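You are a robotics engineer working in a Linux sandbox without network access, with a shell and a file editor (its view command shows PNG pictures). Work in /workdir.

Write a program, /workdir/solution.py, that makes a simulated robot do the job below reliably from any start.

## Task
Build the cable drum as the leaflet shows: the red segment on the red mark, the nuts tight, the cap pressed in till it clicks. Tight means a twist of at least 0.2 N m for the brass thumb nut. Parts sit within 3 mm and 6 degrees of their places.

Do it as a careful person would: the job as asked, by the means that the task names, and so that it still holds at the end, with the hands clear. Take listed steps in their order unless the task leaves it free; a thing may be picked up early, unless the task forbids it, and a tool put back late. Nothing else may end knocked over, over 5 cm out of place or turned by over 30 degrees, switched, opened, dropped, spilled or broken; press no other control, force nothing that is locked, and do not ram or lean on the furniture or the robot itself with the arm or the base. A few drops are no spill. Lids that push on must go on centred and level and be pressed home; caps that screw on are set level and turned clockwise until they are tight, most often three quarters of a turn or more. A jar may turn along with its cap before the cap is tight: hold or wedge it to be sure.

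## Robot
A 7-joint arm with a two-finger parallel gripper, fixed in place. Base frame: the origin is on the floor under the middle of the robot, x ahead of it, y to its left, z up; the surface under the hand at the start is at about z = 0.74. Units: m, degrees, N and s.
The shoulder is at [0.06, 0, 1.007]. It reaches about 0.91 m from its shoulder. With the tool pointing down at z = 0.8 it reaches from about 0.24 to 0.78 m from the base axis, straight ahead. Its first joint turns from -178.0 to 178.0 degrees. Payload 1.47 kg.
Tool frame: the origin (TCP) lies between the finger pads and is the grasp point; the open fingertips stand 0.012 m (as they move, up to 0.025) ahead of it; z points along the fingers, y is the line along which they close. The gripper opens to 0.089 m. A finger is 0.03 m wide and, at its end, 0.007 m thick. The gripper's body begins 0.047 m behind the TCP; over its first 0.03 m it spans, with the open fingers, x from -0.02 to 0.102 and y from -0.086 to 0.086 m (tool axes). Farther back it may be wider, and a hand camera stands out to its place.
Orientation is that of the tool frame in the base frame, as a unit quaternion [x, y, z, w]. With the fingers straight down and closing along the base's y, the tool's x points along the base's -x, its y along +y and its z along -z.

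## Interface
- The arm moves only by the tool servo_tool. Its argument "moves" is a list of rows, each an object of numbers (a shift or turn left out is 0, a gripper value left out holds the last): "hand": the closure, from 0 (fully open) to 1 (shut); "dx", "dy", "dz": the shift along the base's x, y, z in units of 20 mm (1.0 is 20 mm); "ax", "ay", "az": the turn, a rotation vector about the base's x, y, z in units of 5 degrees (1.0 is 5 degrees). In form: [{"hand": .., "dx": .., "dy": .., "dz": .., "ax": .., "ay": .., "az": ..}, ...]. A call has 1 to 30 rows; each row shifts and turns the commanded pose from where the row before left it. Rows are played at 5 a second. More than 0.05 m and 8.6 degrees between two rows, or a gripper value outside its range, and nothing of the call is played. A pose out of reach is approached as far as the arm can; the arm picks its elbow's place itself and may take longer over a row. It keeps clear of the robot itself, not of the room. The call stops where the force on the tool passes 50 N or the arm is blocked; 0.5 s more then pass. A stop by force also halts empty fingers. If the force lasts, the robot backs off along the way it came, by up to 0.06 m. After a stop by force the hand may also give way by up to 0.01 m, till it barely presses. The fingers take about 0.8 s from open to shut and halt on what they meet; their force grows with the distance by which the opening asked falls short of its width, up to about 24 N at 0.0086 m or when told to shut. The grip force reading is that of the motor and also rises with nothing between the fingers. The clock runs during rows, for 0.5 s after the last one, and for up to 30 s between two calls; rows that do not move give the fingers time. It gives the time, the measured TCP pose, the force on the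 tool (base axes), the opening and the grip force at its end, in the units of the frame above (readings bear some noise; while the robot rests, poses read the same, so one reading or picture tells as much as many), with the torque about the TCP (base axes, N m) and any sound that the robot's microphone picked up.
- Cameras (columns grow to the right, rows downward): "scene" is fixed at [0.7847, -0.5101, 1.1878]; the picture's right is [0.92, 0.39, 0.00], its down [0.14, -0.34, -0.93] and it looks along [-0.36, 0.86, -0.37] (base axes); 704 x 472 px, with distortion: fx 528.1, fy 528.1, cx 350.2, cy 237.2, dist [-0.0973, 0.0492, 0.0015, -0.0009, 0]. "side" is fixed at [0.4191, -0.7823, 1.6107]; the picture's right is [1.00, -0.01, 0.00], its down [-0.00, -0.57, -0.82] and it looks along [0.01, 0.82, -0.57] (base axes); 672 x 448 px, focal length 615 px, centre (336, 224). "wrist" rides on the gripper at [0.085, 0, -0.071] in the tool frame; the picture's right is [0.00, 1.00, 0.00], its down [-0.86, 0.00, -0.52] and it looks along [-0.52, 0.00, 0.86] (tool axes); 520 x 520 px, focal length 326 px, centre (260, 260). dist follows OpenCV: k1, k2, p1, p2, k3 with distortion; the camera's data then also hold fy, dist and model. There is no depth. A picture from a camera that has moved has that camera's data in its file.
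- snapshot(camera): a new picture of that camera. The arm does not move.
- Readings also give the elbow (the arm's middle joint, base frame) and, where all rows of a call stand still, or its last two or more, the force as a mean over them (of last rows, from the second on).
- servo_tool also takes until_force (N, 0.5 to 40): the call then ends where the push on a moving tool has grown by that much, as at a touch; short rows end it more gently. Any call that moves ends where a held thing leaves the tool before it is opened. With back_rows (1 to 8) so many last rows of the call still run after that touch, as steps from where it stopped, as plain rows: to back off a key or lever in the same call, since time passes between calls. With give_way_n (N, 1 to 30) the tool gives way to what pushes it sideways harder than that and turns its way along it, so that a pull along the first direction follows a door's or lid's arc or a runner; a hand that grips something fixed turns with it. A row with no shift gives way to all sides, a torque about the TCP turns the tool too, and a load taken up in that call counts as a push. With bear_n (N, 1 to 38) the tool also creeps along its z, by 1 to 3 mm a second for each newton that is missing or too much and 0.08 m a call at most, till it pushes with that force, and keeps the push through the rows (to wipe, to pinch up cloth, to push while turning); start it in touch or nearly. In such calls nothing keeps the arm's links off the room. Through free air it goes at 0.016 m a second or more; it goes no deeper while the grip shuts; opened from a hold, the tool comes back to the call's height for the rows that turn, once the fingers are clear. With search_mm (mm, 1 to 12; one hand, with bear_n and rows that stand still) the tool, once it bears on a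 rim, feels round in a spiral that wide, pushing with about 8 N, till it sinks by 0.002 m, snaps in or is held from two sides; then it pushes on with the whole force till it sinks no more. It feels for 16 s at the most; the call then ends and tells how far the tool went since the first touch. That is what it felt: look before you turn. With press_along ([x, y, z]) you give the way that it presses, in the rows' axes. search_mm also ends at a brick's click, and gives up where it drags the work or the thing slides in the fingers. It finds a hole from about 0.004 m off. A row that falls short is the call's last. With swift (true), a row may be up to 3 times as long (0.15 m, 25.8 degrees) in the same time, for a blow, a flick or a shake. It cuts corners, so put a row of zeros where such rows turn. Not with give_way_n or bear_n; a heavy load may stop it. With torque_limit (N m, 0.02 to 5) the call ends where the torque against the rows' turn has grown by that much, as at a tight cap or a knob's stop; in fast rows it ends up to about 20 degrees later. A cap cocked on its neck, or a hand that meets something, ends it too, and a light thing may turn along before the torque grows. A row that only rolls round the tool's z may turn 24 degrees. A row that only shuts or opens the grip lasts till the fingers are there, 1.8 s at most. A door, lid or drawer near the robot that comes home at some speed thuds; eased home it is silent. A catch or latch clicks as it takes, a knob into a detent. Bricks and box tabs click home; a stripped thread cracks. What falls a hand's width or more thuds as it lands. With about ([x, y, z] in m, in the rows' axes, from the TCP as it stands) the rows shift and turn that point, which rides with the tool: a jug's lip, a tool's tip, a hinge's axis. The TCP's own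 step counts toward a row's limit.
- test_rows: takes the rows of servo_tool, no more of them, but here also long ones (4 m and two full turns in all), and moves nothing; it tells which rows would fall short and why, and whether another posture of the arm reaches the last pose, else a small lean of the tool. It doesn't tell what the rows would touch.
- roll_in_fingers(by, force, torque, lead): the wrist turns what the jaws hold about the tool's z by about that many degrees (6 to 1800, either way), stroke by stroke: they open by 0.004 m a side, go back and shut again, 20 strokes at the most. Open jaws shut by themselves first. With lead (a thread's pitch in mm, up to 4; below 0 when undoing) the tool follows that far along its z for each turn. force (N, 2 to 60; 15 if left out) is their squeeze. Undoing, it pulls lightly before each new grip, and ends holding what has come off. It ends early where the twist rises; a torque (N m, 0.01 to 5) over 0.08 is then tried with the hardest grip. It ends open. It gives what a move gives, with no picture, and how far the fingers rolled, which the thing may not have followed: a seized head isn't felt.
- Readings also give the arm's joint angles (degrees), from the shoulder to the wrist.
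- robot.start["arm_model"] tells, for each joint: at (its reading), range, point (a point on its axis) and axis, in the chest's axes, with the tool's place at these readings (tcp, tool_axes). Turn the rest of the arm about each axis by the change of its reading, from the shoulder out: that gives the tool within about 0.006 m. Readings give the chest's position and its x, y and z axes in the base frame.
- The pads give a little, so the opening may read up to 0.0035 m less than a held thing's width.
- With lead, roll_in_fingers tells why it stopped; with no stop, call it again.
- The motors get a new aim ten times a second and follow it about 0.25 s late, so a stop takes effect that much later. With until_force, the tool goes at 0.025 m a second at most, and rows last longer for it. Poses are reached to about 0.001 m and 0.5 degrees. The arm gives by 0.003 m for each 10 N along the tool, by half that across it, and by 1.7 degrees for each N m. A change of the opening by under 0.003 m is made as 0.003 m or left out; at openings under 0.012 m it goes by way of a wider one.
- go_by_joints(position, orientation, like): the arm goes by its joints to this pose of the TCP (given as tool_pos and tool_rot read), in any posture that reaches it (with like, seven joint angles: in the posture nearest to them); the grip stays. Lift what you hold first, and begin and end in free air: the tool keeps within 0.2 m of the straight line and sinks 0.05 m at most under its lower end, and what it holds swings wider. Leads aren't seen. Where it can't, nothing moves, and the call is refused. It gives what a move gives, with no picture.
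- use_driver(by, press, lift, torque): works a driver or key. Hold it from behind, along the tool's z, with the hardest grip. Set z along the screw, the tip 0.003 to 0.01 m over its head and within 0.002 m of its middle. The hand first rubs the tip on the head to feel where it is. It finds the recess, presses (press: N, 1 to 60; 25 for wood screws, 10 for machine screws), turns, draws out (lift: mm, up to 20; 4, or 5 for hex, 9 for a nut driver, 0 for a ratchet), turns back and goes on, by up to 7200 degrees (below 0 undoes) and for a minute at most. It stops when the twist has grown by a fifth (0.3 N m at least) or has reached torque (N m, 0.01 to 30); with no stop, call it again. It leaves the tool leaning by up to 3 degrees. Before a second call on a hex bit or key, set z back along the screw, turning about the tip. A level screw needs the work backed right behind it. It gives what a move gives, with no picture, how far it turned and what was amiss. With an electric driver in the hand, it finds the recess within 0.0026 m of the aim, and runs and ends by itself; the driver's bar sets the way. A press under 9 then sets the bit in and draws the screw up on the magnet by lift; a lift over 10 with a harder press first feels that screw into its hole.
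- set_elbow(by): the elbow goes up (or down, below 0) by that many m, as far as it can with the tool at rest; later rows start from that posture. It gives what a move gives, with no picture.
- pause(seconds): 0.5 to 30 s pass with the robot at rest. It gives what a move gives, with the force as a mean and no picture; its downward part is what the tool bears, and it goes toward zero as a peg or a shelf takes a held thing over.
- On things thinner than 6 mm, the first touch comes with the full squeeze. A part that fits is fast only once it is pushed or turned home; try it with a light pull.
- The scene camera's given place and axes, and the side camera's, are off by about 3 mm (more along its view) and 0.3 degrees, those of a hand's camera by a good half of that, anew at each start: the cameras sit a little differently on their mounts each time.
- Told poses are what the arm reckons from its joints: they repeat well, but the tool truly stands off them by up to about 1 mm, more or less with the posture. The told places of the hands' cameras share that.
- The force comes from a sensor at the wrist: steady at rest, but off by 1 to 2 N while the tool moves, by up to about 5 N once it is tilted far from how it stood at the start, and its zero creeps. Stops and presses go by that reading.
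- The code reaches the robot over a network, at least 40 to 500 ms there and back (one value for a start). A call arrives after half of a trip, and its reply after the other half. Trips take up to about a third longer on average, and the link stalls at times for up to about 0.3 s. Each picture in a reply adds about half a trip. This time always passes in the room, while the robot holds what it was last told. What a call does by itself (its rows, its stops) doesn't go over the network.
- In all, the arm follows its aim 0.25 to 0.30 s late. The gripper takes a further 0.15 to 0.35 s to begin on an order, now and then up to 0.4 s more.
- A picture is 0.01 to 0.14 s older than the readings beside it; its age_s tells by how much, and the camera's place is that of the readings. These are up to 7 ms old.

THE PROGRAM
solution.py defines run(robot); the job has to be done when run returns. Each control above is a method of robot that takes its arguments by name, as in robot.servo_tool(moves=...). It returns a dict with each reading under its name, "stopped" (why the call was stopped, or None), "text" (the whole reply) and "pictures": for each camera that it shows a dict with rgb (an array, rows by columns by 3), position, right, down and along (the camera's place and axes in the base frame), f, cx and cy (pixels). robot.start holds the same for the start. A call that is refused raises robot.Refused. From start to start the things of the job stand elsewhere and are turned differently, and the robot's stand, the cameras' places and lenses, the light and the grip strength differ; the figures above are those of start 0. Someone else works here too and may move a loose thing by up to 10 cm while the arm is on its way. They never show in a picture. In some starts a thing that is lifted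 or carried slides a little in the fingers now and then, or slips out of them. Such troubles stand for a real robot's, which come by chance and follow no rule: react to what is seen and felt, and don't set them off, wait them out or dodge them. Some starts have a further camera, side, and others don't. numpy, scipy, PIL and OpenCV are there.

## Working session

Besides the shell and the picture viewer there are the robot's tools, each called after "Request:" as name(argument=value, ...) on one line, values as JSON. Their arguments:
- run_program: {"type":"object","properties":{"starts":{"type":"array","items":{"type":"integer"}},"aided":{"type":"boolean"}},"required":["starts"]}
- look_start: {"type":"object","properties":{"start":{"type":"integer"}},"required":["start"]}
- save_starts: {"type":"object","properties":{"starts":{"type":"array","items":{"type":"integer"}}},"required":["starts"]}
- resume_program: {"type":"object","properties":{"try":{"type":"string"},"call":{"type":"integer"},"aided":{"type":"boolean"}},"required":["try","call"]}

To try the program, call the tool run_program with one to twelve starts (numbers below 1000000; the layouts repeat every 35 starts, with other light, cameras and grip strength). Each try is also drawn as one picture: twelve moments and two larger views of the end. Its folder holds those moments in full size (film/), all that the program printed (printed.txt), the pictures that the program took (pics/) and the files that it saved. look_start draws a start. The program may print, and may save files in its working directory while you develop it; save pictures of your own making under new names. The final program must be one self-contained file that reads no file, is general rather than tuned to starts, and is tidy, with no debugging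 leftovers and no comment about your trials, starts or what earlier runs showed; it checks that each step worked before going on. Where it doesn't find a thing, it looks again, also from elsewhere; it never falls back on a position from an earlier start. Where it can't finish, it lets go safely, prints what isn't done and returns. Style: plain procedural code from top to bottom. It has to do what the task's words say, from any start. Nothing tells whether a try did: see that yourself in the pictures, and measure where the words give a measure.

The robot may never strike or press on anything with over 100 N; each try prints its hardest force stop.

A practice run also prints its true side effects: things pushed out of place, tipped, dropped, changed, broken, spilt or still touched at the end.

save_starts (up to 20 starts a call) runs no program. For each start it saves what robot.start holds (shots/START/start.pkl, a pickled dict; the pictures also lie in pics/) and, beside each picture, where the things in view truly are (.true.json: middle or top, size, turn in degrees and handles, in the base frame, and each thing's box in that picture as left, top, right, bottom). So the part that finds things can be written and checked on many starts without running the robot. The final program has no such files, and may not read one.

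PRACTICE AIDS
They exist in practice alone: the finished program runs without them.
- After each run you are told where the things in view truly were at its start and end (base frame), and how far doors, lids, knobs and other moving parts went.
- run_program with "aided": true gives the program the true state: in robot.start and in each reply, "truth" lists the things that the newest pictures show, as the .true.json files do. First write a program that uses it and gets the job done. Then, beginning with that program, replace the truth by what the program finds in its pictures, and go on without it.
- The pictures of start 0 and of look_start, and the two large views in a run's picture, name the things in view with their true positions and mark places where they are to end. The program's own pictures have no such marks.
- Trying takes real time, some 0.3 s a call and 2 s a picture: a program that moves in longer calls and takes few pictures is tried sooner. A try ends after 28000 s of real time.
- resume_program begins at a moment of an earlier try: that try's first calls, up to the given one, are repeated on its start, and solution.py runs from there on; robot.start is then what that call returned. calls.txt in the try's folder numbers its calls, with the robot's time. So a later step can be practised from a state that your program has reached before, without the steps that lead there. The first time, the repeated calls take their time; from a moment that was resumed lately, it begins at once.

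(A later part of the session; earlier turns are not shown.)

```bash
cd /workdir && cat src/10_geometry.py src/20_kit.py
```

```text
# ---------------------------------------------------------------- poses and solids

def turn(vector):
    """Rotation matrix of a rotation vector in radians."""
    return cv2.Rodrigues(np.asarray(vector, float))[0]


def turn_vector(rotation):
    return Rotation.from_matrix(rotation).as_rotvec()


def about(axis, degrees):
    return turn(np.asarray(axis, float) * np.radians(degrees))


def pose(position=(0, 0, 0), rotation=None):
    result = np.eye(4)
    result[:3, 3] = position
    if rotation is not None:
        result[:3, :3] = rotation
    return result


def inverse(frame):
    return pose(-frame[:3, :3].T @ frame[:3, 3], frame[:3, :3].T)


def apply(frame, points):
    return np.asarray(points) @ frame[:3, :3].T + frame[:3, 3]


def shifted(frame, shift):
    return pose(frame[:3, 3] + shift, frame[:3, :3])


def nudged(frame, step):
    """The frame shifted by step[:3] and turned about its own origin by step[3:], both in the parent's axes."""
    return pose(frame[:3, 3] + step[:3], turn(step[3:6]) @ frame[:3, :3])


def difference(goal, frame):
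    """The step that nudges frame onto goal."""
    return np.r_[goal[:3, 3] - frame[:3, 3], turn_vector(goal[:3, :3] @ frame[:3, :3].T)]


def unit(vector):
    return np.asarray(vector, float) / max(norm(vector), 1e-12)


def angle_between(first, second):
    return np.degrees(np.arccos(np.clip(unit(first) @ unit(second), -1, 1)))


def swing(source, target):
    """The shortest rotation that takes one direction to another."""
    axis = np.cross(source, target)
    if norm(axis) < 1e-9:
        axis = np.cross(source, X if abs(source[0]) < 0.9 else Y)
    return about(unit(axis), angle_between(source, target))


def leanings(rings):
    """Rotations that lean the z axis by each (tilt, count) toward that many bearings."""
    return [about(Z, 360 * k / count) @ about(X, tilt) for tilt, count in rings for k in range(count)]


def bearing_of(frame):
    """The compass direction of a frame's x axis, in degrees."""
    return np.degrees(np.arctan2(frame[1, 0], frame[0, 0]))


def polar(radius, degrees, z=0.0):
    return np.array([radius * np.cos(np.radians(degrees)), radius * np.sin(np.radians(degrees)), z])


def disc(radius, low, high, at=(0, 0)):
    return "disc", (radius,), (high - low) / 2, pose((at[0], at[1], (low + high) / 2))


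def box(xs, ys, zs, frame=np.eye(4)):
    low, high = np.sort([xs, ys, zs]).T
    half = (high - low) / 2
    return "box", tuple(half[:2]), half[2], frame @ pose((low + high) / 2)


def arc(inner, outer, half_angle, half_height, at):
    """A ring sector that is symmetric about its y axis."""
    return "arc", (outer, inner, np.radians(half_angle)), half_height, pose(at)


def placed(solids, frame):
    return [(shape, size, height, frame @ own) for shape, size, height, own in solids]


def flat_distance(shape, size, x, y):
    """Signed distance to the cross-section of a solid."""
    if shape == "box":
        dx, dy = abs(x) - size[0], abs(y) - size[1]
        return np.hypot(np.maximum(dx, 0), np.maximum(dy, 0)) + np.minimum(np.maximum(dx, dy), 0)
    radius = np.hypot(x, y)
    if shape == "disc":
        return radius - size[0]
    beyond_end = abs(x) * np.cos(size[2]) - y * np.sin(size[2])
    return np.maximum(np.maximum(radius - size[0], size[1] - radius), beyond_end)


def distance(solid, points):
    """Signed distance from points to a solid."""
    shape, size, height, frame = solid
    local = (points - frame[:3, 3]) @ frame[:3, :3]
    flat, tall = flat_distance(shape, size, local[..., 0], local[..., 1]), abs(local[..., 2]) - height
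    return np.hypot(np.maximum(flat, 0), np.maximum(tall, 0)) + np.minimum(np.maximum(flat, tall), 0)


def hidden(points, eye, solids, grow):
    """Which of the points the solids, grown by a margin, hide from the eye."""
    result = np.zeros(len(points), bool)
    if not len(points):
        return result
    centre = points.mean(0)
    spread, sight = norm(points - centre, axis=1).max(), eye - centre
    for shape, size, height, frame in solids:
        offset = frame[:3, 3] - centre
        aside = offset - sight * min(max(offset @ sight / (sight @ sight), 0), 1)
        if (aside @ aside) ** 0.5 > spread + sum(size[:2]) + height + grow:
            continue
        start = (points - frame[:3, 3]) @ frame[:3, :3]
        ray = (eye - frame[:3, 3]) @ frame[:3, :3] - start + 1e-12
        enter, leave = np.zeros(len(points)), np.ones(len(points))
        for axis, half in enumerate((*size, height)) if shape == "box" else [(2, height)]:
            first, second = (-half - grow - start[:, axis]) / ray[:, axis], (half + grow - start[:, axis]) / ray[:, axis]
            enter, leave = np.maximum(enter, np.minimum(first, second)), np.minimum(leave, np.maximum(first, second))
        if shape != "box":
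            square = ray[:, 0] ** 2 + ray[:, 1] ** 2
            middle = -(start[:, 0] * ray[:, 0] + start[:, 1] * ray[:, 1]) / square
            reach = middle ** 2 - (start[:, 0] ** 2 + start[:, 1] ** 2 - (size[0] + grow) ** 2) / square
            reach = np.sqrt(np.maximum(reach, 0))
            enter, leave = np.maximum(enter, middle - reach), np.minimum(leave, middle + reach)
        hit = leave > enter
        if shape == "arc" and hit.any():
            along = enter[hit, None] + (leave - enter)[hit, None] * np.linspace(0, 1, 14) ** 2
            x, y = start[hit, :1] + along * ray[hit, :1], start[hit, 1:2] + along * ray[hit, 1:2]
            hit[hit] = (flat_distance(shape, size, x, y) < grow).any(1)
        result |= hit
    return result


# ---------------------------------------------------------------- edges of models

def rim(radius, z, at=(0, 0), span=(0, 360), step=0.002):
    """Samples of a circular edge: one row of point and tangent each."""
    count = max(12, int(radius * np.radians(span[1] - span[0]) / step))
    angles = np.radians(span[0] + (span[1] - span[0]) * (np.arange(count) + 0.5) / count)
    cos, sin, one = np.cos(angles), np.sin(angles), np.ones(count)
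    return np.c_[at[0] + radius * cos, at[1] + radius * sin, z * one, -sin, cos, 0 * one]


def line(*corners, step=0.002):
    """Samples of the straight edges that join the corners."""
    rows = []
    for start, end in zip(np.array(corners[:-1], float), np.array(corners[1:], float)):
        count = max(2, int(norm(end - start) / step))
        points = start + (end - start) * ((np.arange(count) + 0.5) / count)[:, None]
        rows.append(np.c_[points, np.tile(unit(end - start), (count, 1))])
    return np.vstack(rows)


def wall(radius, low, high, at=(0, 0), step=0.002):
    """Samples of a cylinder's axis with its radius; the two outlines follow from the eye's place."""
    heights = line((*at[:2], low), (*at[:2], high), step=step)[:, :3]
    return np.c_[heights, np.full(len(heights), radius)]


def model(solids, edges, walls=(), pieces=()):
    """A shape: its solids, its sharp edges, its round walls, and corner points of its coloured convex pieces."""
    return {"solids": solids, "edges": np.vstack(edges), "walls": np.vstack([np.zeros((0, 4)), *walls]), "pieces": pieces}


def outline(shape, frame, eye):
    """Points and tangents, in the model's own axes, of the edges that face the eye."""
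    eye = apply(inverse(frame), eye)
    centres, radii = shape["walls"][:, :3], shape["walls"][:, 3:]
    toward = (eye - centres) * [1, 1, 0]
    away = norm(toward, axis=1, keepdims=True) + 1e-9
    cos = np.minimum(radii / away, 1)
    across = np.cross(toward, Z) / away * np.sqrt(1 - cos ** 2) * radii
    centres = centres + toward / away * cos * radii
    sides = np.vstack([centres + across, centres - across])[np.tile(cos[:, 0] < 0.6, 2)]
    edges = np.vstack([shape["edges"], np.c_[sides, np.tile(Z, (len(sides), 1))]])
    edges = edges[~hidden(edges[:, :3], eye, shape["solids"], -0.0001)]
    return edges[:, :3], edges[:, 3:]


# ---------------------------------------------------------------- the kit
# The kit frame lies on the drum's axis at the top of the parts board; its -y points at the red mark.

TABLE_TOP = -0.013
HUB_TOP, PIN_TOP, STUD_TOP, TUBE_TOP = 0.035, 0.049, 0.081, 0.0895
RIM_RADIUS, STUD_RADIUS = 0.083, 0.054
RIM_TOP = HUB_TOP + 0.024
CHEEK_TOP = RIM_TOP + 0.005
RED_SLOT, WHITE_SLOTS, STUD_ANGLES = 270, (90, 30, 150, 330, 210), (120, 0, 240)
STUDS = [polar(STUD_RADIUS, angle) for angle in STUD_ANGLES]
PINS = [polar(RIM_RADIUS, slot + side) for slot in (RED_SLOT, *WHITE_SLOTS) for side in (-18, 18)]
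ANCHOR = polar(RIM_RADIUS, RED_SLOT)

HUB = model(
    [disc(0.1, 0, HUB_TOP), disc(0.0159, HUB_TOP, TUBE_TOP)]
    + [disc(0.003, HUB_TOP, PIN_TOP, at) for at in PINS] + [disc(0.004, HUB_TOP, STUD_TOP, at) for at in STUDS],
    [rim(0.0998, HUB_TOP, step=0.004), rim(0.0159, TUBE_TOP), rim(0.01355, TUBE_TOP),
     line((0, -0.0706, HUB_TOP), (0.0112, -0.045, HUB_TOP), (-0.0112, -0.045, HUB_TOP), (0, -0.0706, HUB_TOP)),
     line(*[(x, y, HUB_TOP) for x, y in ((-0.0122, -0.099), (-0.0122, -0.0948), (0.0122, -0.0948), (0.0122, -0.099))])]
    + [rim(0.0021, PIN_TOP, at) for at in PINS] + [rim(0.0031, STUD_TOP, at) for at in STUDS],
    [wall(0.0159, HUB_TOP, TUBE_TOP - 0.002, step=0.003)]
    + [wall(0.003, HUB_TOP + 0.002, PIN_TOP - 0.003, at) for at in PINS]
    + [wall(0.004, HUB_TOP + 0.002, STUD_TOP - 0.003, at) for at in STUDS])

BOARD = box((-0.38, 0.38), (-0.165, 0.105), (TABLE_TOP - 0.02, 0))
TABLE = box((-0.585, 0.585), (-0.2, 0.3), (TABLE_TOP - 0.04, TABLE_TOP))
PEGS = [disc(0.003, 0, 0.008, (x, -0.138)) for x in (-0.1, -0.048, 0.004, 0.065, 0.125, 0.185)]
PIN_BLOCK = box((0.322, 0.348), (-0.151, -0.125), (0, 0.028))
LABEL = box((-0.167, -0.089), (0.078, 0.1), (-0.002, 0))
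LEAFLET_PLACE, LEAFLET_SLOPE = pose((0, 0.115, TABLE_TOP)), pose(rotation=about(X, -27))
LEAFLET = model([box((-0.218, 0.218), (0, 0.03), (0, 0.305), LEAFLET_SLOPE), box((-0.224, 0.224), (0, 0.2), (0, 0.004))],
                [line(*apply(LEAFLET_SLOPE, [(-0.21, 0, 0), (-0.21, 0, 0.297), (0.21, 0, 0.297), (0.21, 0, 0), (-0.21, 0, 0)]), step=0.01)])
WALLS = [box((-1, 1), (0.3, 0.5), (-1, 2)), box((-0.8, -0.6), (-1, 1), (-1, 2))]
CHEEK_REST = pose((0.255, 0, 0.013))
CHEEK_STAND = [disc(0.04, 0, 0.008, CHEEK_REST[:2, 3]), disc(0.0125, 0.008, 0.012, CHEEK_REST[:2, 3])]
FURNITURE = [BOARD, TABLE, PIN_BLOCK, *CHEEK_STAND, *PEGS, *WALLS]
ROBOT_FOOT = [box((-0.2, 0.2), (-0.2, 0.2), (0, 0.745)), disc(0.085, 0.7, 1.06, (0.06, 0))]


def segment_model(holes):
    """A rim segment about the middle of its bolt circle, bulging toward +y."""
    centre = np.array([0, -RIM_RADIUS, 0])
    radii, half_angle, faces = (0.072, 0.094), 29.4, (-0.012, 0.012)
    ends = (90 - half_angle, 90 + half_angle)
    edges = [rim(radius, z, centre, ends, 0.003) for radius in radii for z in faces]
    for end in ends:
        corners = [centre + polar(radii[r], end, faces[z]) for r, z in ((0, 0), (0, 1), (1, 1), (1, 0), (0, 0))]
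        edges.append(line(*corners, step=0.003))
    edges += [rim(0.0033, z, centre + polar(RIM_RADIUS, 90 + hole), step=0.001) for hole in holes for z in faces]
    cuts = np.array([[centre + polar(radius, angle, z) for radius in radii for z in faces] for angle in np.linspace(*ends, 6)])
    return model([arc(*radii, half_angle, 0.012, centre)], edges, pieces=np.concatenate([cuts[:-1], cuts[1:]], 1))


def round_model(*profile, bore=0.0):
    """A turned part from its profile of (radius, height) in mm, bottom first, with a bore through it."""
    profile = np.array(profile) * MM
    edges = [rim(*point, step=0.0015) for point in profile] + [rim(bore * MM, z, step=0.0006) for z in profile[[0, -1], 1] if bore]
    steps = [(lower[0], upper[0], lower[1], upper[1]) for lower, upper in zip(profile, profile[1:]) if upper[1] > lower[1]]
    walls = [wall(radius, low, high, step=0.0015) for radius, other, low, high in steps if radius == other]
    pieces = [np.vstack([rim(radius, low, step=0.003), rim(other, high, step=0.003)])[:, :3] for radius, other, low, high in steps if radius > 0.005]
    return model([disc(min(radius, other), low, high) for radius, other, low, high in steps], edges, walls, pieces)


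MODELS = {
    "red": segment_model((-18, 0, 18)),
    "white": segment_model((-18, 18)),
    "sleeve": round_model((7.95, -11.9), (7.95, 11.9), bore=4.5),
    "nut": round_model((8, -8), (8, -2.1), (12.75, -2.1), (12.75, 8.1), bore=4),
    "pin": round_model((2.2, -33.3), (3, -32.1), (3, -7.8), (9, -7.8), (9, 6.5), (8, 7.5)),
    "cap": round_model((11.7, -15), (13.2, -13), (13.2, -5), (16, -5), (16, 3.5), (14.5, 5)),
    "cheek": model(
        [disc(0.1, -0.005, 0), disc(0.0228, 0, 0.015)],
        [rim(0.0997, 0, step=0.004), rim(0.0228, 0.015), rim(0.0167, 0.015)]
        + [rim(radius, 0, ANCHOR) for radius in (0.0037, 0.00935, 0.01295)] + [rim(0.0048, 0, at) for at in STUDS],
        [wall(0.0228, 0, 0.015)]),
}
SEGMENTS, ROUND = ("red", "white"), ("sleeve", "nut", "pin", "cap")
NAMES = {"red": "red rim segment", "white": "white rim segment", "sleeve": "spacer sleeve", "cheek": "top drum cheek",
         "nut": "brass thumb nut", "pin": "anchor pin", "cap": "shaft cap"}
COUNTS = {"red": 1, "white": 5, "sleeve": 3, "cheek": 1, "nut": 3, "pin": 1, "cap": 1}
HUES = {"red": 20, "white": 122, "sleeve": 122, "nut": -88, "pin": -108, "cap": -30, "cheek": 122}


# ---------------------------------------------------------------- the hand

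OPEN = 0.0887


def fingertip(opening):
    """How far the fingertips stand ahead of the TCP."""
    return np.sqrt(0.055 ** 2 - (opening / 2 - 0.009) ** 2) - 0.0299


def finger_solids(opening):
    """Pad plate, rib, knuckle and link of both fingers in the tool frame."""
    tip = fingertip(opening)
    pieces = ((0.015, 0, 0.007, 0, 0.039), (0.006, 0.004, 0.014, 0.0095, 0.04),
              (0.014, 0.003, 0.019, 0.038, 0.07), (0.01, 0.015, 0.034, 0.048, 0.072), (0.01, 0.03, 0.05, 0.06, 0.085))
    return [box((-x, x), (side * (opening / 2 + inner), side * (opening / 2 + outer)), (tip - back, tip - front))
            for x, inner, outer, front, back in pieces for side in (-1, 1)]


HAND_BODY = [box((-0.024, 0.026), (-0.052, 0.052), (-0.08, -0.047)), box((-0.04, 0.04), (-0.052, 0.052), (-0.15, -0.08)),
             box((-0.066, -0.04), (-0.025, 0.025), (-0.135, -0.078)), box((0.07, 0.106), (-0.016, 0.016), (-0.1, -0.058))]


def skin(solid, step):
    """Points spread over the surface of a solid."""
    shape, size, height, frame = solid
    if shape == "box":
        axes = [np.linspace(-half, half, int(2 * half / step) + 2) for half in (*size, height)]
        grid = np.stack(np.meshgrid(*axes), -1).reshape(-1, 3)
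        return apply(frame, grid[np.isclose(abs(grid), (*size, height)).any(1)])
    radii, span = (size[:2], 90 + np.degrees(size[2]) * np.array([-1, 1])) if shape == "arc" else (size, (0, 360))
    levels = np.linspace(-height, height, int(2 * height / step) + 2)
    return apply(frame, np.vstack([rim(radius, z, span=span, step=step)[:, :3] for radius in radii for z in levels]))


def spheres_on(solids, step, room):
    """Points over solids, each with the room it wants around it."""
    return np.vstack([np.zeros((0, 4))] + [np.c_[points, np.full(len(points), room)] for points in (skin(solid, step) for solid in solids)])


@functools.lru_cache(64)
def hand_spheres(opening):
    fingers = finger_solids(opening)
    return np.vstack([spheres_on(fingers[:4], 0.005, 0.0008), spheres_on(fingers[4:], 0.009, 0.002), spheres_on(HAND_BODY, 0.018, 0.005)])
```

```bash
cd /workdir && cat src/40_seeing.py src/45_kit_search.py
```

```text
# ---------------------------------------------------------------- pictures

def camera_pose(picture):
    axes = Rotation.from_matrix(np.c_[picture["right"], picture["down"], picture["along"]]).as_matrix()
    return pose(picture["position"], axes)


def stress_colour(levels):
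    """Scales up colour against brightness, so that outlines count for more than shadows and highlights."""
    return 3 * levels - 2 * levels.mean(-1, keepdims=True)


def make_view(job, picture):
    """A picture made ready for measuring: its camera, the hand in it, and maps of its edges and colours."""
    image, centre = picture["rgb"].astype(np.float32), np.array([picture["cx"], picture["cy"]]) - 0.5
    if picture.get("dist") is not None:
        matrix = np.array([[picture["f"], 0, centre[0]], [0, picture.get("fy", picture["f"]), centre[1]], [0, 0, 1]])
        square = matrix.copy()
        square[1, 1] = picture["f"]
        image = cv2.undistort(image, matrix, np.array(picture["dist"], float), None, square)
    levels = stress_colour(np.log(cv2.GaussianBlur(image, (0, 0), 0.9) + 20))
    dx, dy = (cv2.Sobel(levels, cv2.CV_32F, *order, scale=0.125) for order in ((1, 0), (0, 1)))
    power = (dx * dx + dy * dy).mean(2)
    grain = np.dstack([(dx * dx - dy * dy).mean(2), 2 * (dx * dy).mean(2)]) / (power + 0.04 ** 2)[..., None]
    smooth = cv2.GaussianBlur(image, (0, 0), 1)
    tool = tool_pose(job)
    return {"image": image, "grain": grain, "glare": np.clip((smooth.max(2) - 235) / 15, 0, 1), "tints": {},
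            "chroma": np.log(smooth[..., ::2] + 4) - np.log(smooth[..., 1:2] + 4), "focal": picture["f"], "centre": centre,
            "told": camera_pose(picture), "camera": camera_pose(picture) @ job["mount"],
            "tool": tool, "hand": placed(finger_solids(job["reading"]["opening"]) + HAND_BODY[:1], tool)}


def take_view(job):
    reply = job["robot"].snapshot(camera="wrist")
    view = make_view(job, reply["pictures"]["wrist"])
    keep_view(job, reply, view)  #D
    return view


def project(view, points):
    local = (points - view["camera"][:3, 3]) @ view["camera"][:3, :3]
    return local[..., :2] / np.maximum(local[..., 2:], 1e-3) * view["focal"] + view["centre"]


def sample(image, pixels):
    """Values of an image at a two-dimensional array of pixels; zero outside it."""
    return cv2.remap(image, pixels.astype(np.float32), None, cv2.INTER_LINEAR)


def in_sight(view, points, blockers):
    """Which points lie in the picture with neither the hand nor any of the solids before them."""
    pixels, eye = project(view, points), view["camera"][:3, 3]
    inside = (pixels > 4).all(1) & (pixels < np.array(view["image"].shape[1::-1]) - 5).all(1)
    inside[inside] = ~hidden(points[inside], eye, view["hand"], 0.0012) & ~hidden(points[inside], eye, blockers, -0.001)
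    return inside


def silhouettes(view, point_sets):
    """A mask of the picture that covers the convex hull of each set of points."""
    mask = np.zeros(view["image"].shape[:2], np.uint8)
    for points in point_sets:
        cv2.fillConvexPoly(mask, cv2.convexHull(np.clip(project(view, points), -2000, 2000).astype(np.int32)), 1)
    return mask


def tint(job, view, kind):
    """How much each pixel has the colour of a kind of part, judged against the colour of the wood."""
    hue = HUES[kind]
    if hue not in view["tints"]:
        red, blue = np.moveaxis(view["chroma"] - job["wood"], -1, 0)
        off = (np.degrees(np.arctan2(blue, red)) - hue + 180) % 360 - 180
        match = np.clip(np.hypot(red, blue) / 0.1 - 0.6, 0, 1) * np.exp(-(off / 32) ** 4)
        if hue == HUES["white"]:
            discs = silhouettes(view, [skin(solid, 0.02) for solid in obstacles(job) if solid[0] == "disc" and solid[1][0] > 0.099])
            match *= np.where(discs, np.clip(view["image"].mean(2) / job["wood level"] * 2.5 - 1.9, 0, 1), 1)
        view["tints"][hue] = np.maximum(match, 0.7 * view["glare"]).astype(np.float32)
    return view["tints"][hue]


def measure_wood(job, views):
    """Takes the colour and the brightness of the board as the standard for this light."""
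    spots, values = apply(job["kit"], np.mgrid[-0.37:0.37:0.005, -0.16:0.1:0.005, 0:1].reshape(3, -1).T), []
    for view in views:
        columns, rows = project(view, spots[in_sight(view, spots, obstacles(job))]).astype(int).T
        values.append(np.c_[view["chroma"][rows, columns], view["image"][rows, columns].mean(1)])
    *job["wood"], job["wood level"] = np.median(np.vstack(values), 0)


def edge_agreement(view, grain, points, tangents):
    """How well the picture shows edges that run along the tangents at the points."""
    pixels = project(view, points)
    x, y = np.moveaxis(project(view, points + tangents * 1e-4) - pixels, -1, 0)
    found = sample(grain, pixels)
    return (found[..., 0] * (y * y - x * x) - found[..., 1] * 2 * x * y) / (x * x + y * y + 1e-9)


# ---------------------------------------------------------------- fitting models to pictures

def seen_edges(view, shape, frame, blockers):
    points, tangents = outline(shape, frame, view["camera"][:3, 3])
    points, tangents = apply(frame, points), tangents @ frame[:3, :3].T
    keep = in_sight(view, points, blockers)
    return points[keep], tangents[keep]


def match_edges(view, shape, frame, blockers, reach):
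    """For each edge sample in sight: its miss in pixels, a weight, the point, and the miss's gradient in space."""
    points, tangents = seen_edges(view, shape, frame, blockers)
    if not len(points):
        return np.zeros(0), np.zeros(0), points, points
    pixels = project(view, points)
    along = project(view, points + tangents * 1e-4) - pixels
    along /= norm(along, axis=1, keepdims=True) + 1e-12
    normals, steps = along[:, ::-1] * [1, -1], np.arange(-reach - 1.5, reach + 1.6, 0.5)
    profile = sum(sample(view["image"], (pixels + side * along)[:, None] + steps[:, None] * normals[:, None]) for side in (-1, 0, 1)) / 3
    slope = profile[:, 4:] + profile[:, 3:-1] - profile[:, 1:-3] - profile[:, :-4]
    slope = np.sqrt((stress_colour(slope / (profile.mean(1, keepdims=True) + 30)) ** 2).mean(2))
    middle, steps, rows = slope[:, 1:-1], steps[3:-3], np.arange(len(points))
    peaks = middle * ((middle >= slope[:, :-2]) & (middle > slope[:, 2:]))
    best = (np.minimum(peaks, 0.5 + 0.1 * peaks) * np.exp(-0.5 * (steps / reach) ** 2)).argmax(1)
    before, top, after = (slope[rows, best + k] for k in range(3))
    misses = steps[best] + np.clip(0.25 * (before - after) / np.minimum(before - 2 * top + after, -1e-6), -0.5, 0.5)
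    gradients = np.stack([((project(view, points + axis * 1e-5) - pixels) * normals).sum(1) for axis in (X, Y, Z)], 1) / 1e-5
    return misses, np.clip(peaks[rows, best] / 0.3 - 0.15, 0, 1), points, gradients


def robust_step(misses, weights, rates, stiffness, pull, reach):
    """The step that best explains the misses, held by springs toward a given step."""
    step = np.zeros(rates.shape[1])
    for scale in (reach, reach / 2, reach / 3, reach / 4):
        trust = weights / (1 + ((misses - rates @ step) / scale) ** 2)
        step = np.linalg.solve(rates.T @ (rates * trust[:, None]) + stiffness, rates.T @ (trust * misses) + stiffness @ pull)
    return step


def fit(views, shape, frame, blockers, reaches, slack, axes=np.eye(3)):
    """Moves a model's pose onto the edges in the views; slack is how far it may be off along and about the axes."""
    guess, springs = frame, np.kron(np.eye(2), axes) * 2 / slack
    for reach in reaches:
        misses, weights, points, gradients = map(np.concatenate, zip(*(match_edges(view, shape, frame, blockers, reach) for view in views)))
        rates = np.c_[gradients, np.cross(points - frame[:3, 3], gradients)]
        frame = nudged(frame, robust_step(misses, weights, rates, springs @ springs.T, difference(guess, frame), reach))
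    return frame


def edge_quality(views, shape, frame, blockers):
    """The share of a model's edges in sight that the views confirm."""
    total, count = 0, 20
    for view in views:
        points, tangents = seen_edges(view, shape, frame, blockers)
        if len(points):
            total, count = total + edge_agreement(view, view["grain"], points[:, None], tangents[:, None]).sum(), count + len(points)
    return total / count


def calibrate(job, views):
    """Finds the hub's pose and the way the wrist camera sits on its mount from views of the hub."""
    stiffness = np.diag(4 / np.square([0.02, 0.02, 0.01, 2e-5, 2e-5, 0.1] + [0.004] * 3 + [0.01] * 3 + [0.0001] * 3 * len(views)))
    offsets = np.zeros((len(views), 3))
    for reach in (12, 9, 7, 5, 4, 3, 2, 2):
        blocks = []
        for index, view in enumerate(views):
            view["camera"] = camera = shifted(view["told"] @ job["mount"], offsets[index])
            misses, weights, points, gradients = match_edges(view, HUB, job["kit"], [], reach)
            blocks.append(np.c_[misses, weights, gradients, np.cross(points - job["kit"][:3, 3], gradients), -gradients @ camera[:3, :3],
                                np.cross(gradients, points - camera[:3, 3]) @ camera[:3, :3], np.kron(np.eye(len(views))[index], -gradients)])
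        table, pull = np.vstack(blocks), np.r_[np.zeros(6), difference(np.eye(4), job["mount"]), -offsets.ravel()]
        step = robust_step(table[:, 0], table[:, 1], table[:, 2:], stiffness, pull, reach)
        job["kit"], job["mount"] = nudged(job["kit"], step[:6]), job["mount"] @ nudged(np.eye(4), step[6:12])
        offsets += step[12:].reshape(-1, 3)
    quality = edge_quality(views, HUB, job["kit"], [])
    for view in views:
        view["camera"] = view["told"] @ job["mount"]
    return quality


# ---------------------------------------------------------------- looking

LOOKING = [tool_rotation(heading, tilt) for heading in range(0, 360, 15) for tilt in (-10, 0, 12, 25, 38, 50, 60)]


def viewpoint(job, target, away, wish, heading=None, without=None):
    """A free pose whose camera sees the target from a distance, as nearly as can be from the wished direction."""
    sight = job["camera_on_tool"][:3, :3] @ unit((0, -0.1, 1))
    tools = []
    for rotation, extra in itertools.product(LOOKING, (1, 1.25)):
        tools.append(pose(target - rotation @ (sight * away * extra + job["camera_on_tool"][:3, 3]), rotation))
    tools, now = np.array(tools), tool_pose(job)
    heading = now[:3, 0] if heading is None else heading
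    cost = np.array([angle_between(-tool[:3, :3] @ sight, wish) / 12 + angle_between(tool[:3, 0], heading) / 90 for tool in tools])
    cost += np.tile([0, 1], len(LOOKING)) + strain(*solve_arm(job, tools)[:2]) + shunning(job, tools)
    spheres, solids = moving_spheres(job) + [0, 0, 0, 0.008], obstacles(job)
    blockers = obstacles(job, without)
    for index in np.argsort(cost)[:80]:
        eye = (tools[index] @ job["camera_on_tool"])[:3, 3]
        if np.isfinite(cost[index] + rate_poses(job, tools[[index]], spheres, solids)[0]):
            if without is None or not hidden(target[None], eye, blockers, -0.004)[0]:
                return tools[index]
    return None


def look(job, target, away, wish=Z, heading=None, without=None):
    """Goes to look at a point; gives a list of the one view, or an empty list if it cannot be had."""
    goal = viewpoint(job, target, away, wish, heading, without)
    return [take_view(job)] if goal is not None and travel(job, goal) else []


# ---------------------------------------------------------------- finding the dark discs

TABLE_HEIGHT = 0.74
BOARD_CORNERS = [(-0.38, -0.165, 0), (0.38, -0.165, 0), (0.38, 0.105, 0), (-0.38, 0.105, 0), (-0.38, -0.165, 0)]
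LAYOUT = model([disc(0.1, 0, HUB_TOP), disc(0.1, 0, 0.013, CHEEK_REST[:2, 3])],
               [rim(0.1, HUB_TOP, step=0.008), rim(0.1, 0.013, CHEEK_REST[:2, 3], step=0.008), line(*BOARD_CORNERS, step=0.015)])


def coarse_maps(view, blur):
    """A view with its blurred edge grain and a map of what is dark grey."""
    brightness = view["image"].mean(2) / view["image"].mean()
    return view, cv2.GaussianBlur(view["grain"], (0, 0), blur) * blur, np.exp(-brightness ** 4 - (view["chroma"] ** 2).sum(2) / 0.05)


def disc_scores(maps, places, rotation, edges, faces):
    """For each place, how well the views show the edges, and dark grey at the points of the faces."""
    scores = np.zeros(len(places))
    for (view, grain, dark), first in itertools.product(maps, range(0, len(places), 20000)):
        some = places[first:first + 20000, None]
        scores[first:first + 20000] += (edge_agreement(view, grain, some + edges[:, :3] @ rotation.T, edges[:, 3:] @ rotation.T).mean(1)
                                        + 0.5 * sample(dark, project(view, some + faces @ rotation.T)).mean(1))
    return scores


def guess_kit(views):
    """The pose at which the board with its two dark discs best suits the views."""
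    maps, face = [coarse_maps(view, 2) for view in views], rim(0.07, HUB_TOP, step=0.03)[:, :3]
    grid = np.mgrid[0:0.9:0.008, -0.8:0.8:0.008, 0:1][..., 0].transpose(1, 2, 0) + Z * (TABLE_HEIGHT - TABLE_TOP)
    scores = disc_scores(maps, grid.reshape(-1, 3), np.eye(3), rim(0.1, HUB_TOP, step=0.015), face).reshape(grid.shape[:2])
    peaks = scores == ndimage.maximum_filter(scores, 9)
    places = grid[peaks][np.argsort(-scores[peaks])[:8]]
    places = (places[:, None] + np.mgrid[-1:2, -1:2, 0:1].reshape(3, -1).T * 0.006).reshape(-1, 3)
    faces = np.vstack([face, face + CHEEK_REST[:3, 3] - Z * HUB_TOP])
    table = np.array([disc_scores(maps, places, about(Z, yaw), LAYOUT["edges"], faces) for yaw in range(0, 360, 2)])
    yaw, place = np.unravel_index(table.argmax(), table.shape)
    return fit(views, LAYOUT, pose(places[place], about(Z, 2 * yaw)), [], (6, 4, 3), (0.01, 0.01, 0.001, 1e-4, 1e-4, 0.1))


def find_leaflet(job, views):
    """Where along the back of the board the leaflet stands."""
    middle, edges = job["kit"] @ LEAFLET_PLACE, LEAFLET["edges"]
    frames = np.array([middle @ pose(shift) for shift in np.mgrid[-0.12:0.12:0.003, -0.005:0.016:0.005, 0:1].reshape(3, -1).T])
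    points, tangents = frames[:, None, :3, 3] + edges[:, :3] @ middle[:3, :3].T, edges[:, 3:] @ middle[:3, :3].T
    scores = sum(edge_agreement(view, coarse_maps(view, 1.5)[1], points, tangents).mean(1) for view in views)
    return fit(views, LEAFLET, frames[scores.argmax()], [], (4, 3, 2), (0.003, 0.002, 0.0001, 1e-4, 1e-4, 0.01))


def fit_cheek(job, views, guess, blockers):
    """Fits the cheek from a rough pose, turned to where its red ring shows; gives (quality, pose)."""
    frame = fit(views, MODELS["cheek"], guess, blockers, (14, 10, 7, 5, 3), (0.01, 0.01, 0.005, 0.1, 0.1, 0.001))
    spins = np.array([frame @ pose(rotation=about(Z, spin)) for spin in range(0, 360, 2)])
    rings = np.array([apply(spin, rim(0.011, 0, ANCHOR)[:, :3]) for spin in spins])
    redness = sum(sample(tint(job, view, "red") * (1 - view["glare"]), project(view, rings)).mean(1) for view in views)
    frame = fit(views, MODELS["cheek"], spins[redness.argmax()], blockers, (6, 4, 3, 2, 2), (0.003, 0.003, 0.003, 0.1, 0.1, 0.1))
    return edge_quality(views, MODELS["cheek"], frame, blockers), frame


def search_cheek(job, views, guess, blockers):
    """Looks for the cheek at a guessed pose, and then all around it, level or leaning; gives (quality, pose)."""
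    fits = [fit_cheek(job, views, guess, blockers)]
    if fits[0][0] < 0.65:
        places = np.mgrid[-0.128:0.13:0.008, -0.128:0.13:0.008, 0:0.1:0.01].reshape(3, -1).T + [*guess[:2, 3], job["kit"][2, 3]]
        places = places[distance(placed([disc(0.1, -0.02, RIM_TOP)], job["kit"])[0], places) > 0]
        edges, face = np.vstack([rim(0.1, 0, step=0.02), rim(0.0228, 0.015, step=0.012)]), rim(0.07, 0, step=0.04)[:, :3]
        maps, trials = [coarse_maps(view, 3) for view in views], []
        for rotation in leanings(((0, 1), (8, 6), (16, 12), (24, 16), (33, 20))):
            scores = disc_scores(maps, places, rotation, edges, face)
            trials += [(scores[index], pose(places[index], rotation)) for index in np.argsort(-scores)[:2]]
        fits += [fit_cheek(job, views, frame, blockers) for _, frame in sorted(trials, key=lambda trial: -trial[0])[:12]]
    return max(fits, key=lambda entry: entry[0])
```

```bash
cd /workdir && cat src/50_finding.py
```

```text
# ---------------------------------------------------------------- finding parts

GOOD_FIT, FAIR_FIT, POOR_FIT = 0.55, 0.35, 0.2
AT_REST, LEANING = (0.004, 0.004, 0.0003, 0.003, 0.003, 0.3), (0.003, 0.003, 0.001, 0.15, 0.15, 0.3)
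LIKELY_LEANS = {"sleeve": (35, 81), "nut": (14, 90), "pin": (14, 81), "cap": (14, 90)}
LIFTS = (0, 0.012, 0.024)
CELL = 0.003
CELLS = np.mgrid[-0.6:0.6:CELL, -0.215:0.29:CELL, 0:1][..., 0].transpose(1, 2, 0)
SQUARE = np.mgrid[-1:1:19j, -1:1:19j, 0:1].reshape(3, -1).T


def template(view, kind, frame, blockers=None):
    """What a part at a pose should show, as a patch of edge grain and colour, with the pixel of its corner."""
    shape = MODELS[kind]
    points, tangents = outline(shape, frame, view["camera"][:3, 3])
    points, tangents = apply(frame, points), tangents @ frame[:3, :3].T
    pixels = np.clip(project(view, points), -200, 700)
    seen = np.ones(len(points), bool) if blockers is None else in_sight(view, points, blockers)
    corner = np.floor(pixels.min(0)).astype(int) - 8
    patch = np.zeros((*np.ceil(pixels.max(0) - corner).astype(int)[::-1] + 9, 3), np.float32)
    x, y = (project(view, points + tangents * 1e-4) - pixels)[seen].T
    grain = np.c_[y * y - x * x, -2 * x * y] / (x * x + y * y + 1e-9)[:, None] / max(seen.sum(), 0.7 * len(seen))
    columns, rows = np.round(pixels[seen] - corner).astype(int).T
    np.add.at(patch[..., :2], (rows, columns), 0.5 * grain)
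    body = np.zeros(patch.shape[:2], np.uint8)
    for piece in shape["pieces"]:
        corners = np.clip(project(view, apply(frame, piece)), -200, 700) - corner
        cv2.fillConvexPoly(body, cv2.convexHull(np.round(corners * 8).astype(np.int32)), 1, shift=3)
    around = cv2.dilate(body, np.ones((7, 7), np.uint8)) - body
    patch[..., 2] = 0.5 * (body / (body.sum() + 1) - around / (around.sum() + 1))
    return patch, corner


def evidence(job, view, kind, blur=0.6):
    """The maps of a view that templates are laid on; for a loose sleeve, with the other pale things blanked out."""
    maps = np.dstack([cv2.GaussianBlur(view["grain"], (0, 0), blur) * (0.7 + 0.4 * blur), tint(job, view, kind)]).astype(np.float32)
    if kind == "sleeve" and not job["held"]:
        pale = [apply(job["kit"], skin(LABEL, 1)), apply(job["leaflet"], LEAFLET["edges"][:, :3])]
        pale += [apply(part["pose"], piece) for part in job["parts"] if part["kind"] in SEGMENTS and not part["built"]
                 for piece in MODELS["white"]["pieces"]]
        maps[cv2.dilate(silhouettes(view, pale), np.ones((3, 3), np.uint8)) > 0] = 0
    return maps


def window(image, corner, size):
    """A part of an image, filled up with zeros beyond its borders."""
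    return cv2.warpAffine(image, np.c_[np.eye(2), -corner], (int(size[1]), int(size[0])), flags=cv2.INTER_NEAREST)


def qualities(job, views, kind, frames, blockers):
    """How well the views bear out a part at each pose, by its edges and its colour, from 0 to about 1."""
    result = np.zeros(len(frames))
    for view in views:
        image = evidence(job, view, kind)
        for index, frame in enumerate(frames):
            patch, corner = template(view, kind, frame, blockers)
            result[index] += (window(image, corner, patch.shape) * patch).sum() / len(views)
    return result


def rank_poses(job, views, kind, trials):
    """From trials of one rotation and many close places each, the best pose of each, the best first."""
    maps = [evidence(job, view, kind, min(0.0009 * view["focal"] / norm(trials[0][1][0] - view["camera"][:3, 3]), 2.5)) for view in views]
    ranked = []
    for rotation, places in trials:
        middle, scores = places[len(places) // 2], 0
        for view, image in zip(views, maps):
            patch, corner = template(view, kind, pose(middle, rotation))
            shifts = project(view, places) - project(view, middle)
            margin = int(min(abs(shifts).max(), 100)) + 1
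            response = cv2.matchTemplate(window(image, corner - margin, np.add(patch.shape, 2 * margin)), patch, cv2.TM_CCORR)
            scores += sample(response, shifts[:, None] + margin)[:, 0]
        ranked.append((scores.max(), pose(places[scores.argmax()], rotation)))
    return [frame for _, frame in sorted(ranked, key=lambda entry: -entry[0])]


def ground_height(job, points):
    """The height of the table, the board, the pin's block or the disc that lies under each point."""
    discs = [solid for solid in obstacles(job) if solid[0] == "disc" and solid[1][0] > 0.039 and solid[2] < 0.02]
    heights = np.full(points.shape[:-1], job["kit"][2, 3] + TABLE_TOP)
    for shape, size, height, frame in placed([BOARD, PIN_BLOCK], job["kit"]) + discs:
        x, y = np.moveaxis((points[..., :2] - frame[:2, 3]) @ frame[:2, :2], -1, 0)
        inside = (flat_distance(shape, size, x, y) < -0.0015) & ((size != PIN_BLOCK[1]) | (np.hypot(x, y) > 0.005))
        heights = np.where(inside, np.maximum(heights, frame[2, 3] + height), heights)
    return heights


def resting_trials(job, kind, near, rotations, lift):
    """For each rotation, the places around a point where the part would lie on the ground, or that much above it."""
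    floor = ground_height(job, np.mgrid[-0.1:0.1:201j, -0.1:0.1:201j, 0:1][..., 0].T + near).astype(np.float32)
    trials = []
    for rotation in rotations:
        hull, places = MODELS[kind]["edges"][::3, :3] @ rotation.T, SQUARE * 0.012 + near
        places[:, 2] = lift + (sample(floor, ((places - near)[:, None, :2] + hull[:, :2] + 0.1) / 0.001) - hull[:, 2]).max(1)
        trials.append((rotation, places))
    return trials


def attitudes(kind, bearing):
    """The ways a part may lie; for a segment, those whose length runs near a bearing."""
    if kind in SEGMENTS:
        tilts = [np.eye(3), *(about(X, angle) for angle in (-90, -25, 25, 90)), about(Y, -14), about(Y, 14)]
        return [about(Z, bearing + half + step) @ tilt for half in (0, 180) for step in range(-18, 19, 6) for tilt in tilts]
    rings = ((0, 1), (25, 8), (52, 18), (70, 20), (90, 24), (110, 20), (130, 14), (155, 8), (180, 1))
    return leanings(rings[:5] if kind == "sleeve" else rings)


def search_part(job, views, kind, guess, blockers, lifts=(0,)):
    """Tries a part in many ways around a guessed pose and fits the best; gives (quality, pose)."""
    shape, best = MODELS[kind], (0, guess)
    wobbles = [np.eye(3)] + [about(polar(1, bearing), 9) for bearing in range(0, 360, 60)]
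    for lift in lifts:
        ranked = rank_poses(job, views, kind, resting_trials(job, kind, guess[:3, 3], attitudes(kind, bearing_of(guess)), lift))
        level = [frame for frame in ranked if abs(frame[2, 2]) > 0.999][:2] + [frame for frame in ranked if abs(frame[2, 2]) < 0.001][:2]
        fits = [fit(views, shape, frame, blockers, (5, 3, 2, 2), LEANING if lift else AT_REST) for frame in level]
        finer = [wobble @ frame[:3, :3] for frame in ranked[:6] for wobble in wobbles]
        for frame in rank_poses(job, views, kind, resting_trials(job, kind, ranked[0][:3, 3], finer, lift))[:5] + [guess]:
            frame = fit(views, shape, frame, blockers, (6, 4, 3, 2, 2), LEANING)
            least, most = LIKELY_LEANS.get(kind, (0, 90))
            if lift or not level or least <= np.degrees(np.arccos(min(abs(frame[2, 2]), 1))) <= most:
                fits.append(frame)
        scores = qualities(job, views, kind, fits, blockers) - 0.03 * (np.arange(len(fits)) >= len(level)) - 0.05 * (lift > 0)
        if scores.max() > best[0]:
            best = (scores.max(), fits[scores.argmax()])
        if best[0] > GOOD_FIT:
            break
    return best


def overlaps(job, kind, frame, without=None):
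    """Whether a part at this pose would share its room with the leaflet, the hub or another part."""
    solids = [solid for solid in obstacles(job, without) if solid[0] != "box" and solid[1][0] > 0.007]
    inner = apply(frame, np.array([piece.mean(0) for piece in MODELS[kind]["pieces"]]))
    across, back, _ = apply(inverse(job["leaflet"]), inner).T
    return ((abs(across) < 0.21) & (back > (-0.006 if kind in SEGMENTS else 0.005))).any() or any(distance(solid, inner).min() < 0.002 for solid in solids)


def colour_map(job, views, kind):
    """For each cell of the table, how much the views agree that something of a part's colour stands on it."""
    cells = apply(job["kit"], CELLS).reshape(-1, 3)
    cells[:, 2] = ground_height(job, cells)
    table, solids, grey, result = placed([TABLE], job["kit"])[0], obstacles(job), HUES[kind] == HUES["white"], 0
    alike = placed([LABEL], job["kit"]) + placed(LEAFLET["solids"], job["leaflet"])
    alike += [solid for solid in solids if grey and solid[0] != "box" and 0.007 < solid[1][0] < 0.099]
    for height in (0.008, 0.016, 0.024, 0.038):
        total, count = np.zeros(len(cells)), np.full(len(cells), 0.3)
        for view in views:
            eye, points = view["camera"][:3, 3], cells + Z * height
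            behind = points + (points - eye) * (height / (eye[2] - points[:, 2:]))
            seen = in_sight(view, points, solids)
            seen[seen] = ~hidden(behind[seen], eye, alike, 0.002)
            if grey:
                seen[seen] = distance(table, behind[seen] * [1, 1, 0] + Z * table[3][2, 3]) < 0
            total[seen] += ndimage.map_coordinates(tint(job, view, kind), project(view, points[seen]).T[::-1], order=1)
            count[seen] += 1
        result = np.maximum(result, total / count)
    return result.reshape(CELLS.shape[:2]).astype(np.float32)


def likeliest_spot(kind, colours):
    """How well a colour map shows a part's footprint at best, with that cell and bearing."""
    x, y = np.mgrid[-18:19, -18:19] * CELL
    best = (0, None, None)
    for bearing in range(0, 180, 15) if kind in SEGMENTS else (0,):
        along, across = (x * vector[0] + y * vector[1] for vector in (polar(1, bearing), polar(1, bearing + 90)))
        footprint = (abs(along) < 0.041) & (abs(across) < 0.014) if kind in SEGMENTS else np.hypot(x, y) < MODELS[kind]["solids"][-1][1][0]
        response = cv2.filter2D(colours, -1, (footprint / footprint.sum()).astype(np.float32))
        if response.max() > best[0]:
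            best = (response.max(), CELLS[np.unravel_index(response.argmax(), response.shape)], bearing)
    return best


def views_of(views, point, blockers):
    """The few views that show a point best."""
    around = point + 0.008 * np.array([X, -X, Y, -Y])
    showing = [view for view in views if in_sight(view, around, blockers).mean() > 0.7]
    return sorted(showing, key=lambda view: norm(point - view["camera"][:3, 3]))[:3]


def candidates(job, views, kind, lifts):
    """Fits of a missing part at the likeliest spots of the table, as (quality, kind, pose)."""
    colours, found, blockers = colour_map(job, views, kind), [], obstacles(job)
    for _ in range(missing(job, kind) + 7):
        strength, cell, bearing = likeliest_spot(kind, colours)
        if strength < 0.12 or sum(entry[0] > GOOD_FIT for entry in found) >= missing(job, kind):
            break
        colours[norm(CELLS - cell, axis=2) < 0.016] = 0
        guess = job["kit"] @ pose(cell, about(Z, bearing))
        guess[2, 3] = ground_height(job, guess[:3, 3]) + 0.02
        showing = views_of(views, guess[:3, 3] + Z * 0.012, blockers)
        if not showing:
            continue
        score, frame = search_part(job, showing, kind, guess, blockers, lifts)
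        score -= 0.1 * sum(kind == other and norm(frame[:3, 3] - place) < 0.02 for other, place in job["decoys"])
        log("   seed", kind, round(strength, 2), mm(cell), [v.get("n") for v in showing], round(score, 2))  #D
        if score > POOR_FIT and not overlaps(job, kind, frame) and all(norm((frame - entry[2])[:3, 3]) > 0.012 for entry in found):
            found.append((score, kind, frame))
            for solid in placed(MODELS[kind]["solids"], frame):
                colours[distance(solid, apply(job["kit"], CELLS) * [1, 1, 0] + Z * frame[2, 3]) < 0.006] = 0
    return found


def missing(job, kind):
    return COUNTS[kind] - sum(part["kind"] == kind for part in job["parts"])


def find_parts(job, views, least, lifts=(0,)):
    """Adds what the views show of the missing parts to the known ones, the best fits first."""
    for kinds in (SEGMENTS, ("cap",), ("nut", "pin"), ("sleeve",)):
        found = [entry for kind in kinds if missing(job, kind) for entry in candidates(job, views, kind, lifts)]
        for score, kind, frame in sorted(found, key=lambda entry: -entry[0]):
            if score > least and missing(job, kind) and not overlaps(job, kind, frame):
                job["parts"].append({"kind": kind, "pose": frame, "built": False, "tries": 0})
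                log("  found", kind, round(score, 2), where(job, frame), off(kind, frame))  #D


def forget(job, part):
    job["parts"] = [other for other in job["parts"] if other is not part]


def doubt(job, part):
    """Takes a find for mistaken, so that the next search prefers another spot."""
    job["decoys"].append((part["kind"], part["pose"][:3, 3]))
    forget(job, part)


def forget_moved(job, views):
    """Drops the loose parts that the views should show and do not."""
    for part in job["parts"]:
        kind, frame, blockers = part["kind"], part["pose"], obstacles(job, part)
        body = apply(frame, np.vstack(MODELS[kind]["pieces"]) * 0.7 + Z * 0.001) if kind != "cheek" else None
        if part["built"] or body is None:
            continue
        showing = [view for view in views if norm((view["camera"] - frame)[:3, 3]) < 0.33 and in_sight(view, body, blockers).mean() > 0.8]
        if showing:
            score = qualities(job, showing, kind, [frame, fit(showing, MODELS[kind], frame, blockers, (3, 2), AT_REST)], blockers).max()
            if score < (0.12 if kind == "sleeve" else 0.3):
                log("  gone", kind, round(score, 2), where(job, frame), [v["n"] for v in showing])  #D
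                forget(job, part)


NEAR_SPOTS = [(-0.2, 0.03), (-0.36, 0.07), (-0.42, -0.07), (-0.3, -0.08), (-0.38, -0.2), (-0.25, -0.2), (-0.12, -0.2),
              (0.01, -0.2), (0.14, -0.2), (0.27, -0.19), (0.4, -0.17)]
FAR_SPOTS = [(0.5, -0.1), (0.45, 0.08), (0.3, 0.03), (0.13, 0.04), (0.05, -0.05), (-0.05, 0.03), (-0.13, -0.06), (-0.3, 0.17),
             (-0.47, 0.15), (-0.5, 0), (-0.48, -0.17)]


def survey(job, spots, height):
    """Views from above of spots of the bench, each round from another side."""
    set_hand(job, OPEN)
    wish = Z + polar(0.35, 140 * job["rounds"]) * (job["rounds"] > 0)
    return [view for spot in spots for view in look(job, apply(job["kit"], (*spot, 0)), height, wish, job["kit"][:3, 1])]


def all_missing(job):
    return sum(missing(job, kind) for kind in COUNTS)


def take_stock(job):
    """Looks over the bench, and farther and closer as long as parts are missing."""
    views = []
    for spots, height, least, lifts in ((NEAR_SPOTS, 0.25, 0.42, (0,)), (FAR_SPOTS, 0.26, POOR_FIT, LIFTS)):
        views += survey(job, spots, height)
        forget_moved(job, views)
        find_parts(job, views, least, lifts)
        if not all_missing(job):
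            break
    job["unfound"], job["rounds"] = all_missing(job), job["rounds"] + 1


def keep_track(job, views):
    """Checks the known parts against new views, and searches for those that have been moved or have fallen."""
    forget_moved(job, views)
    if all_missing(job) > job["unfound"]:
        find_parts(job, views, 0.5, (0, 0.012))
    if all_missing(job) > job["unfound"]:
        take_stock(job)
```

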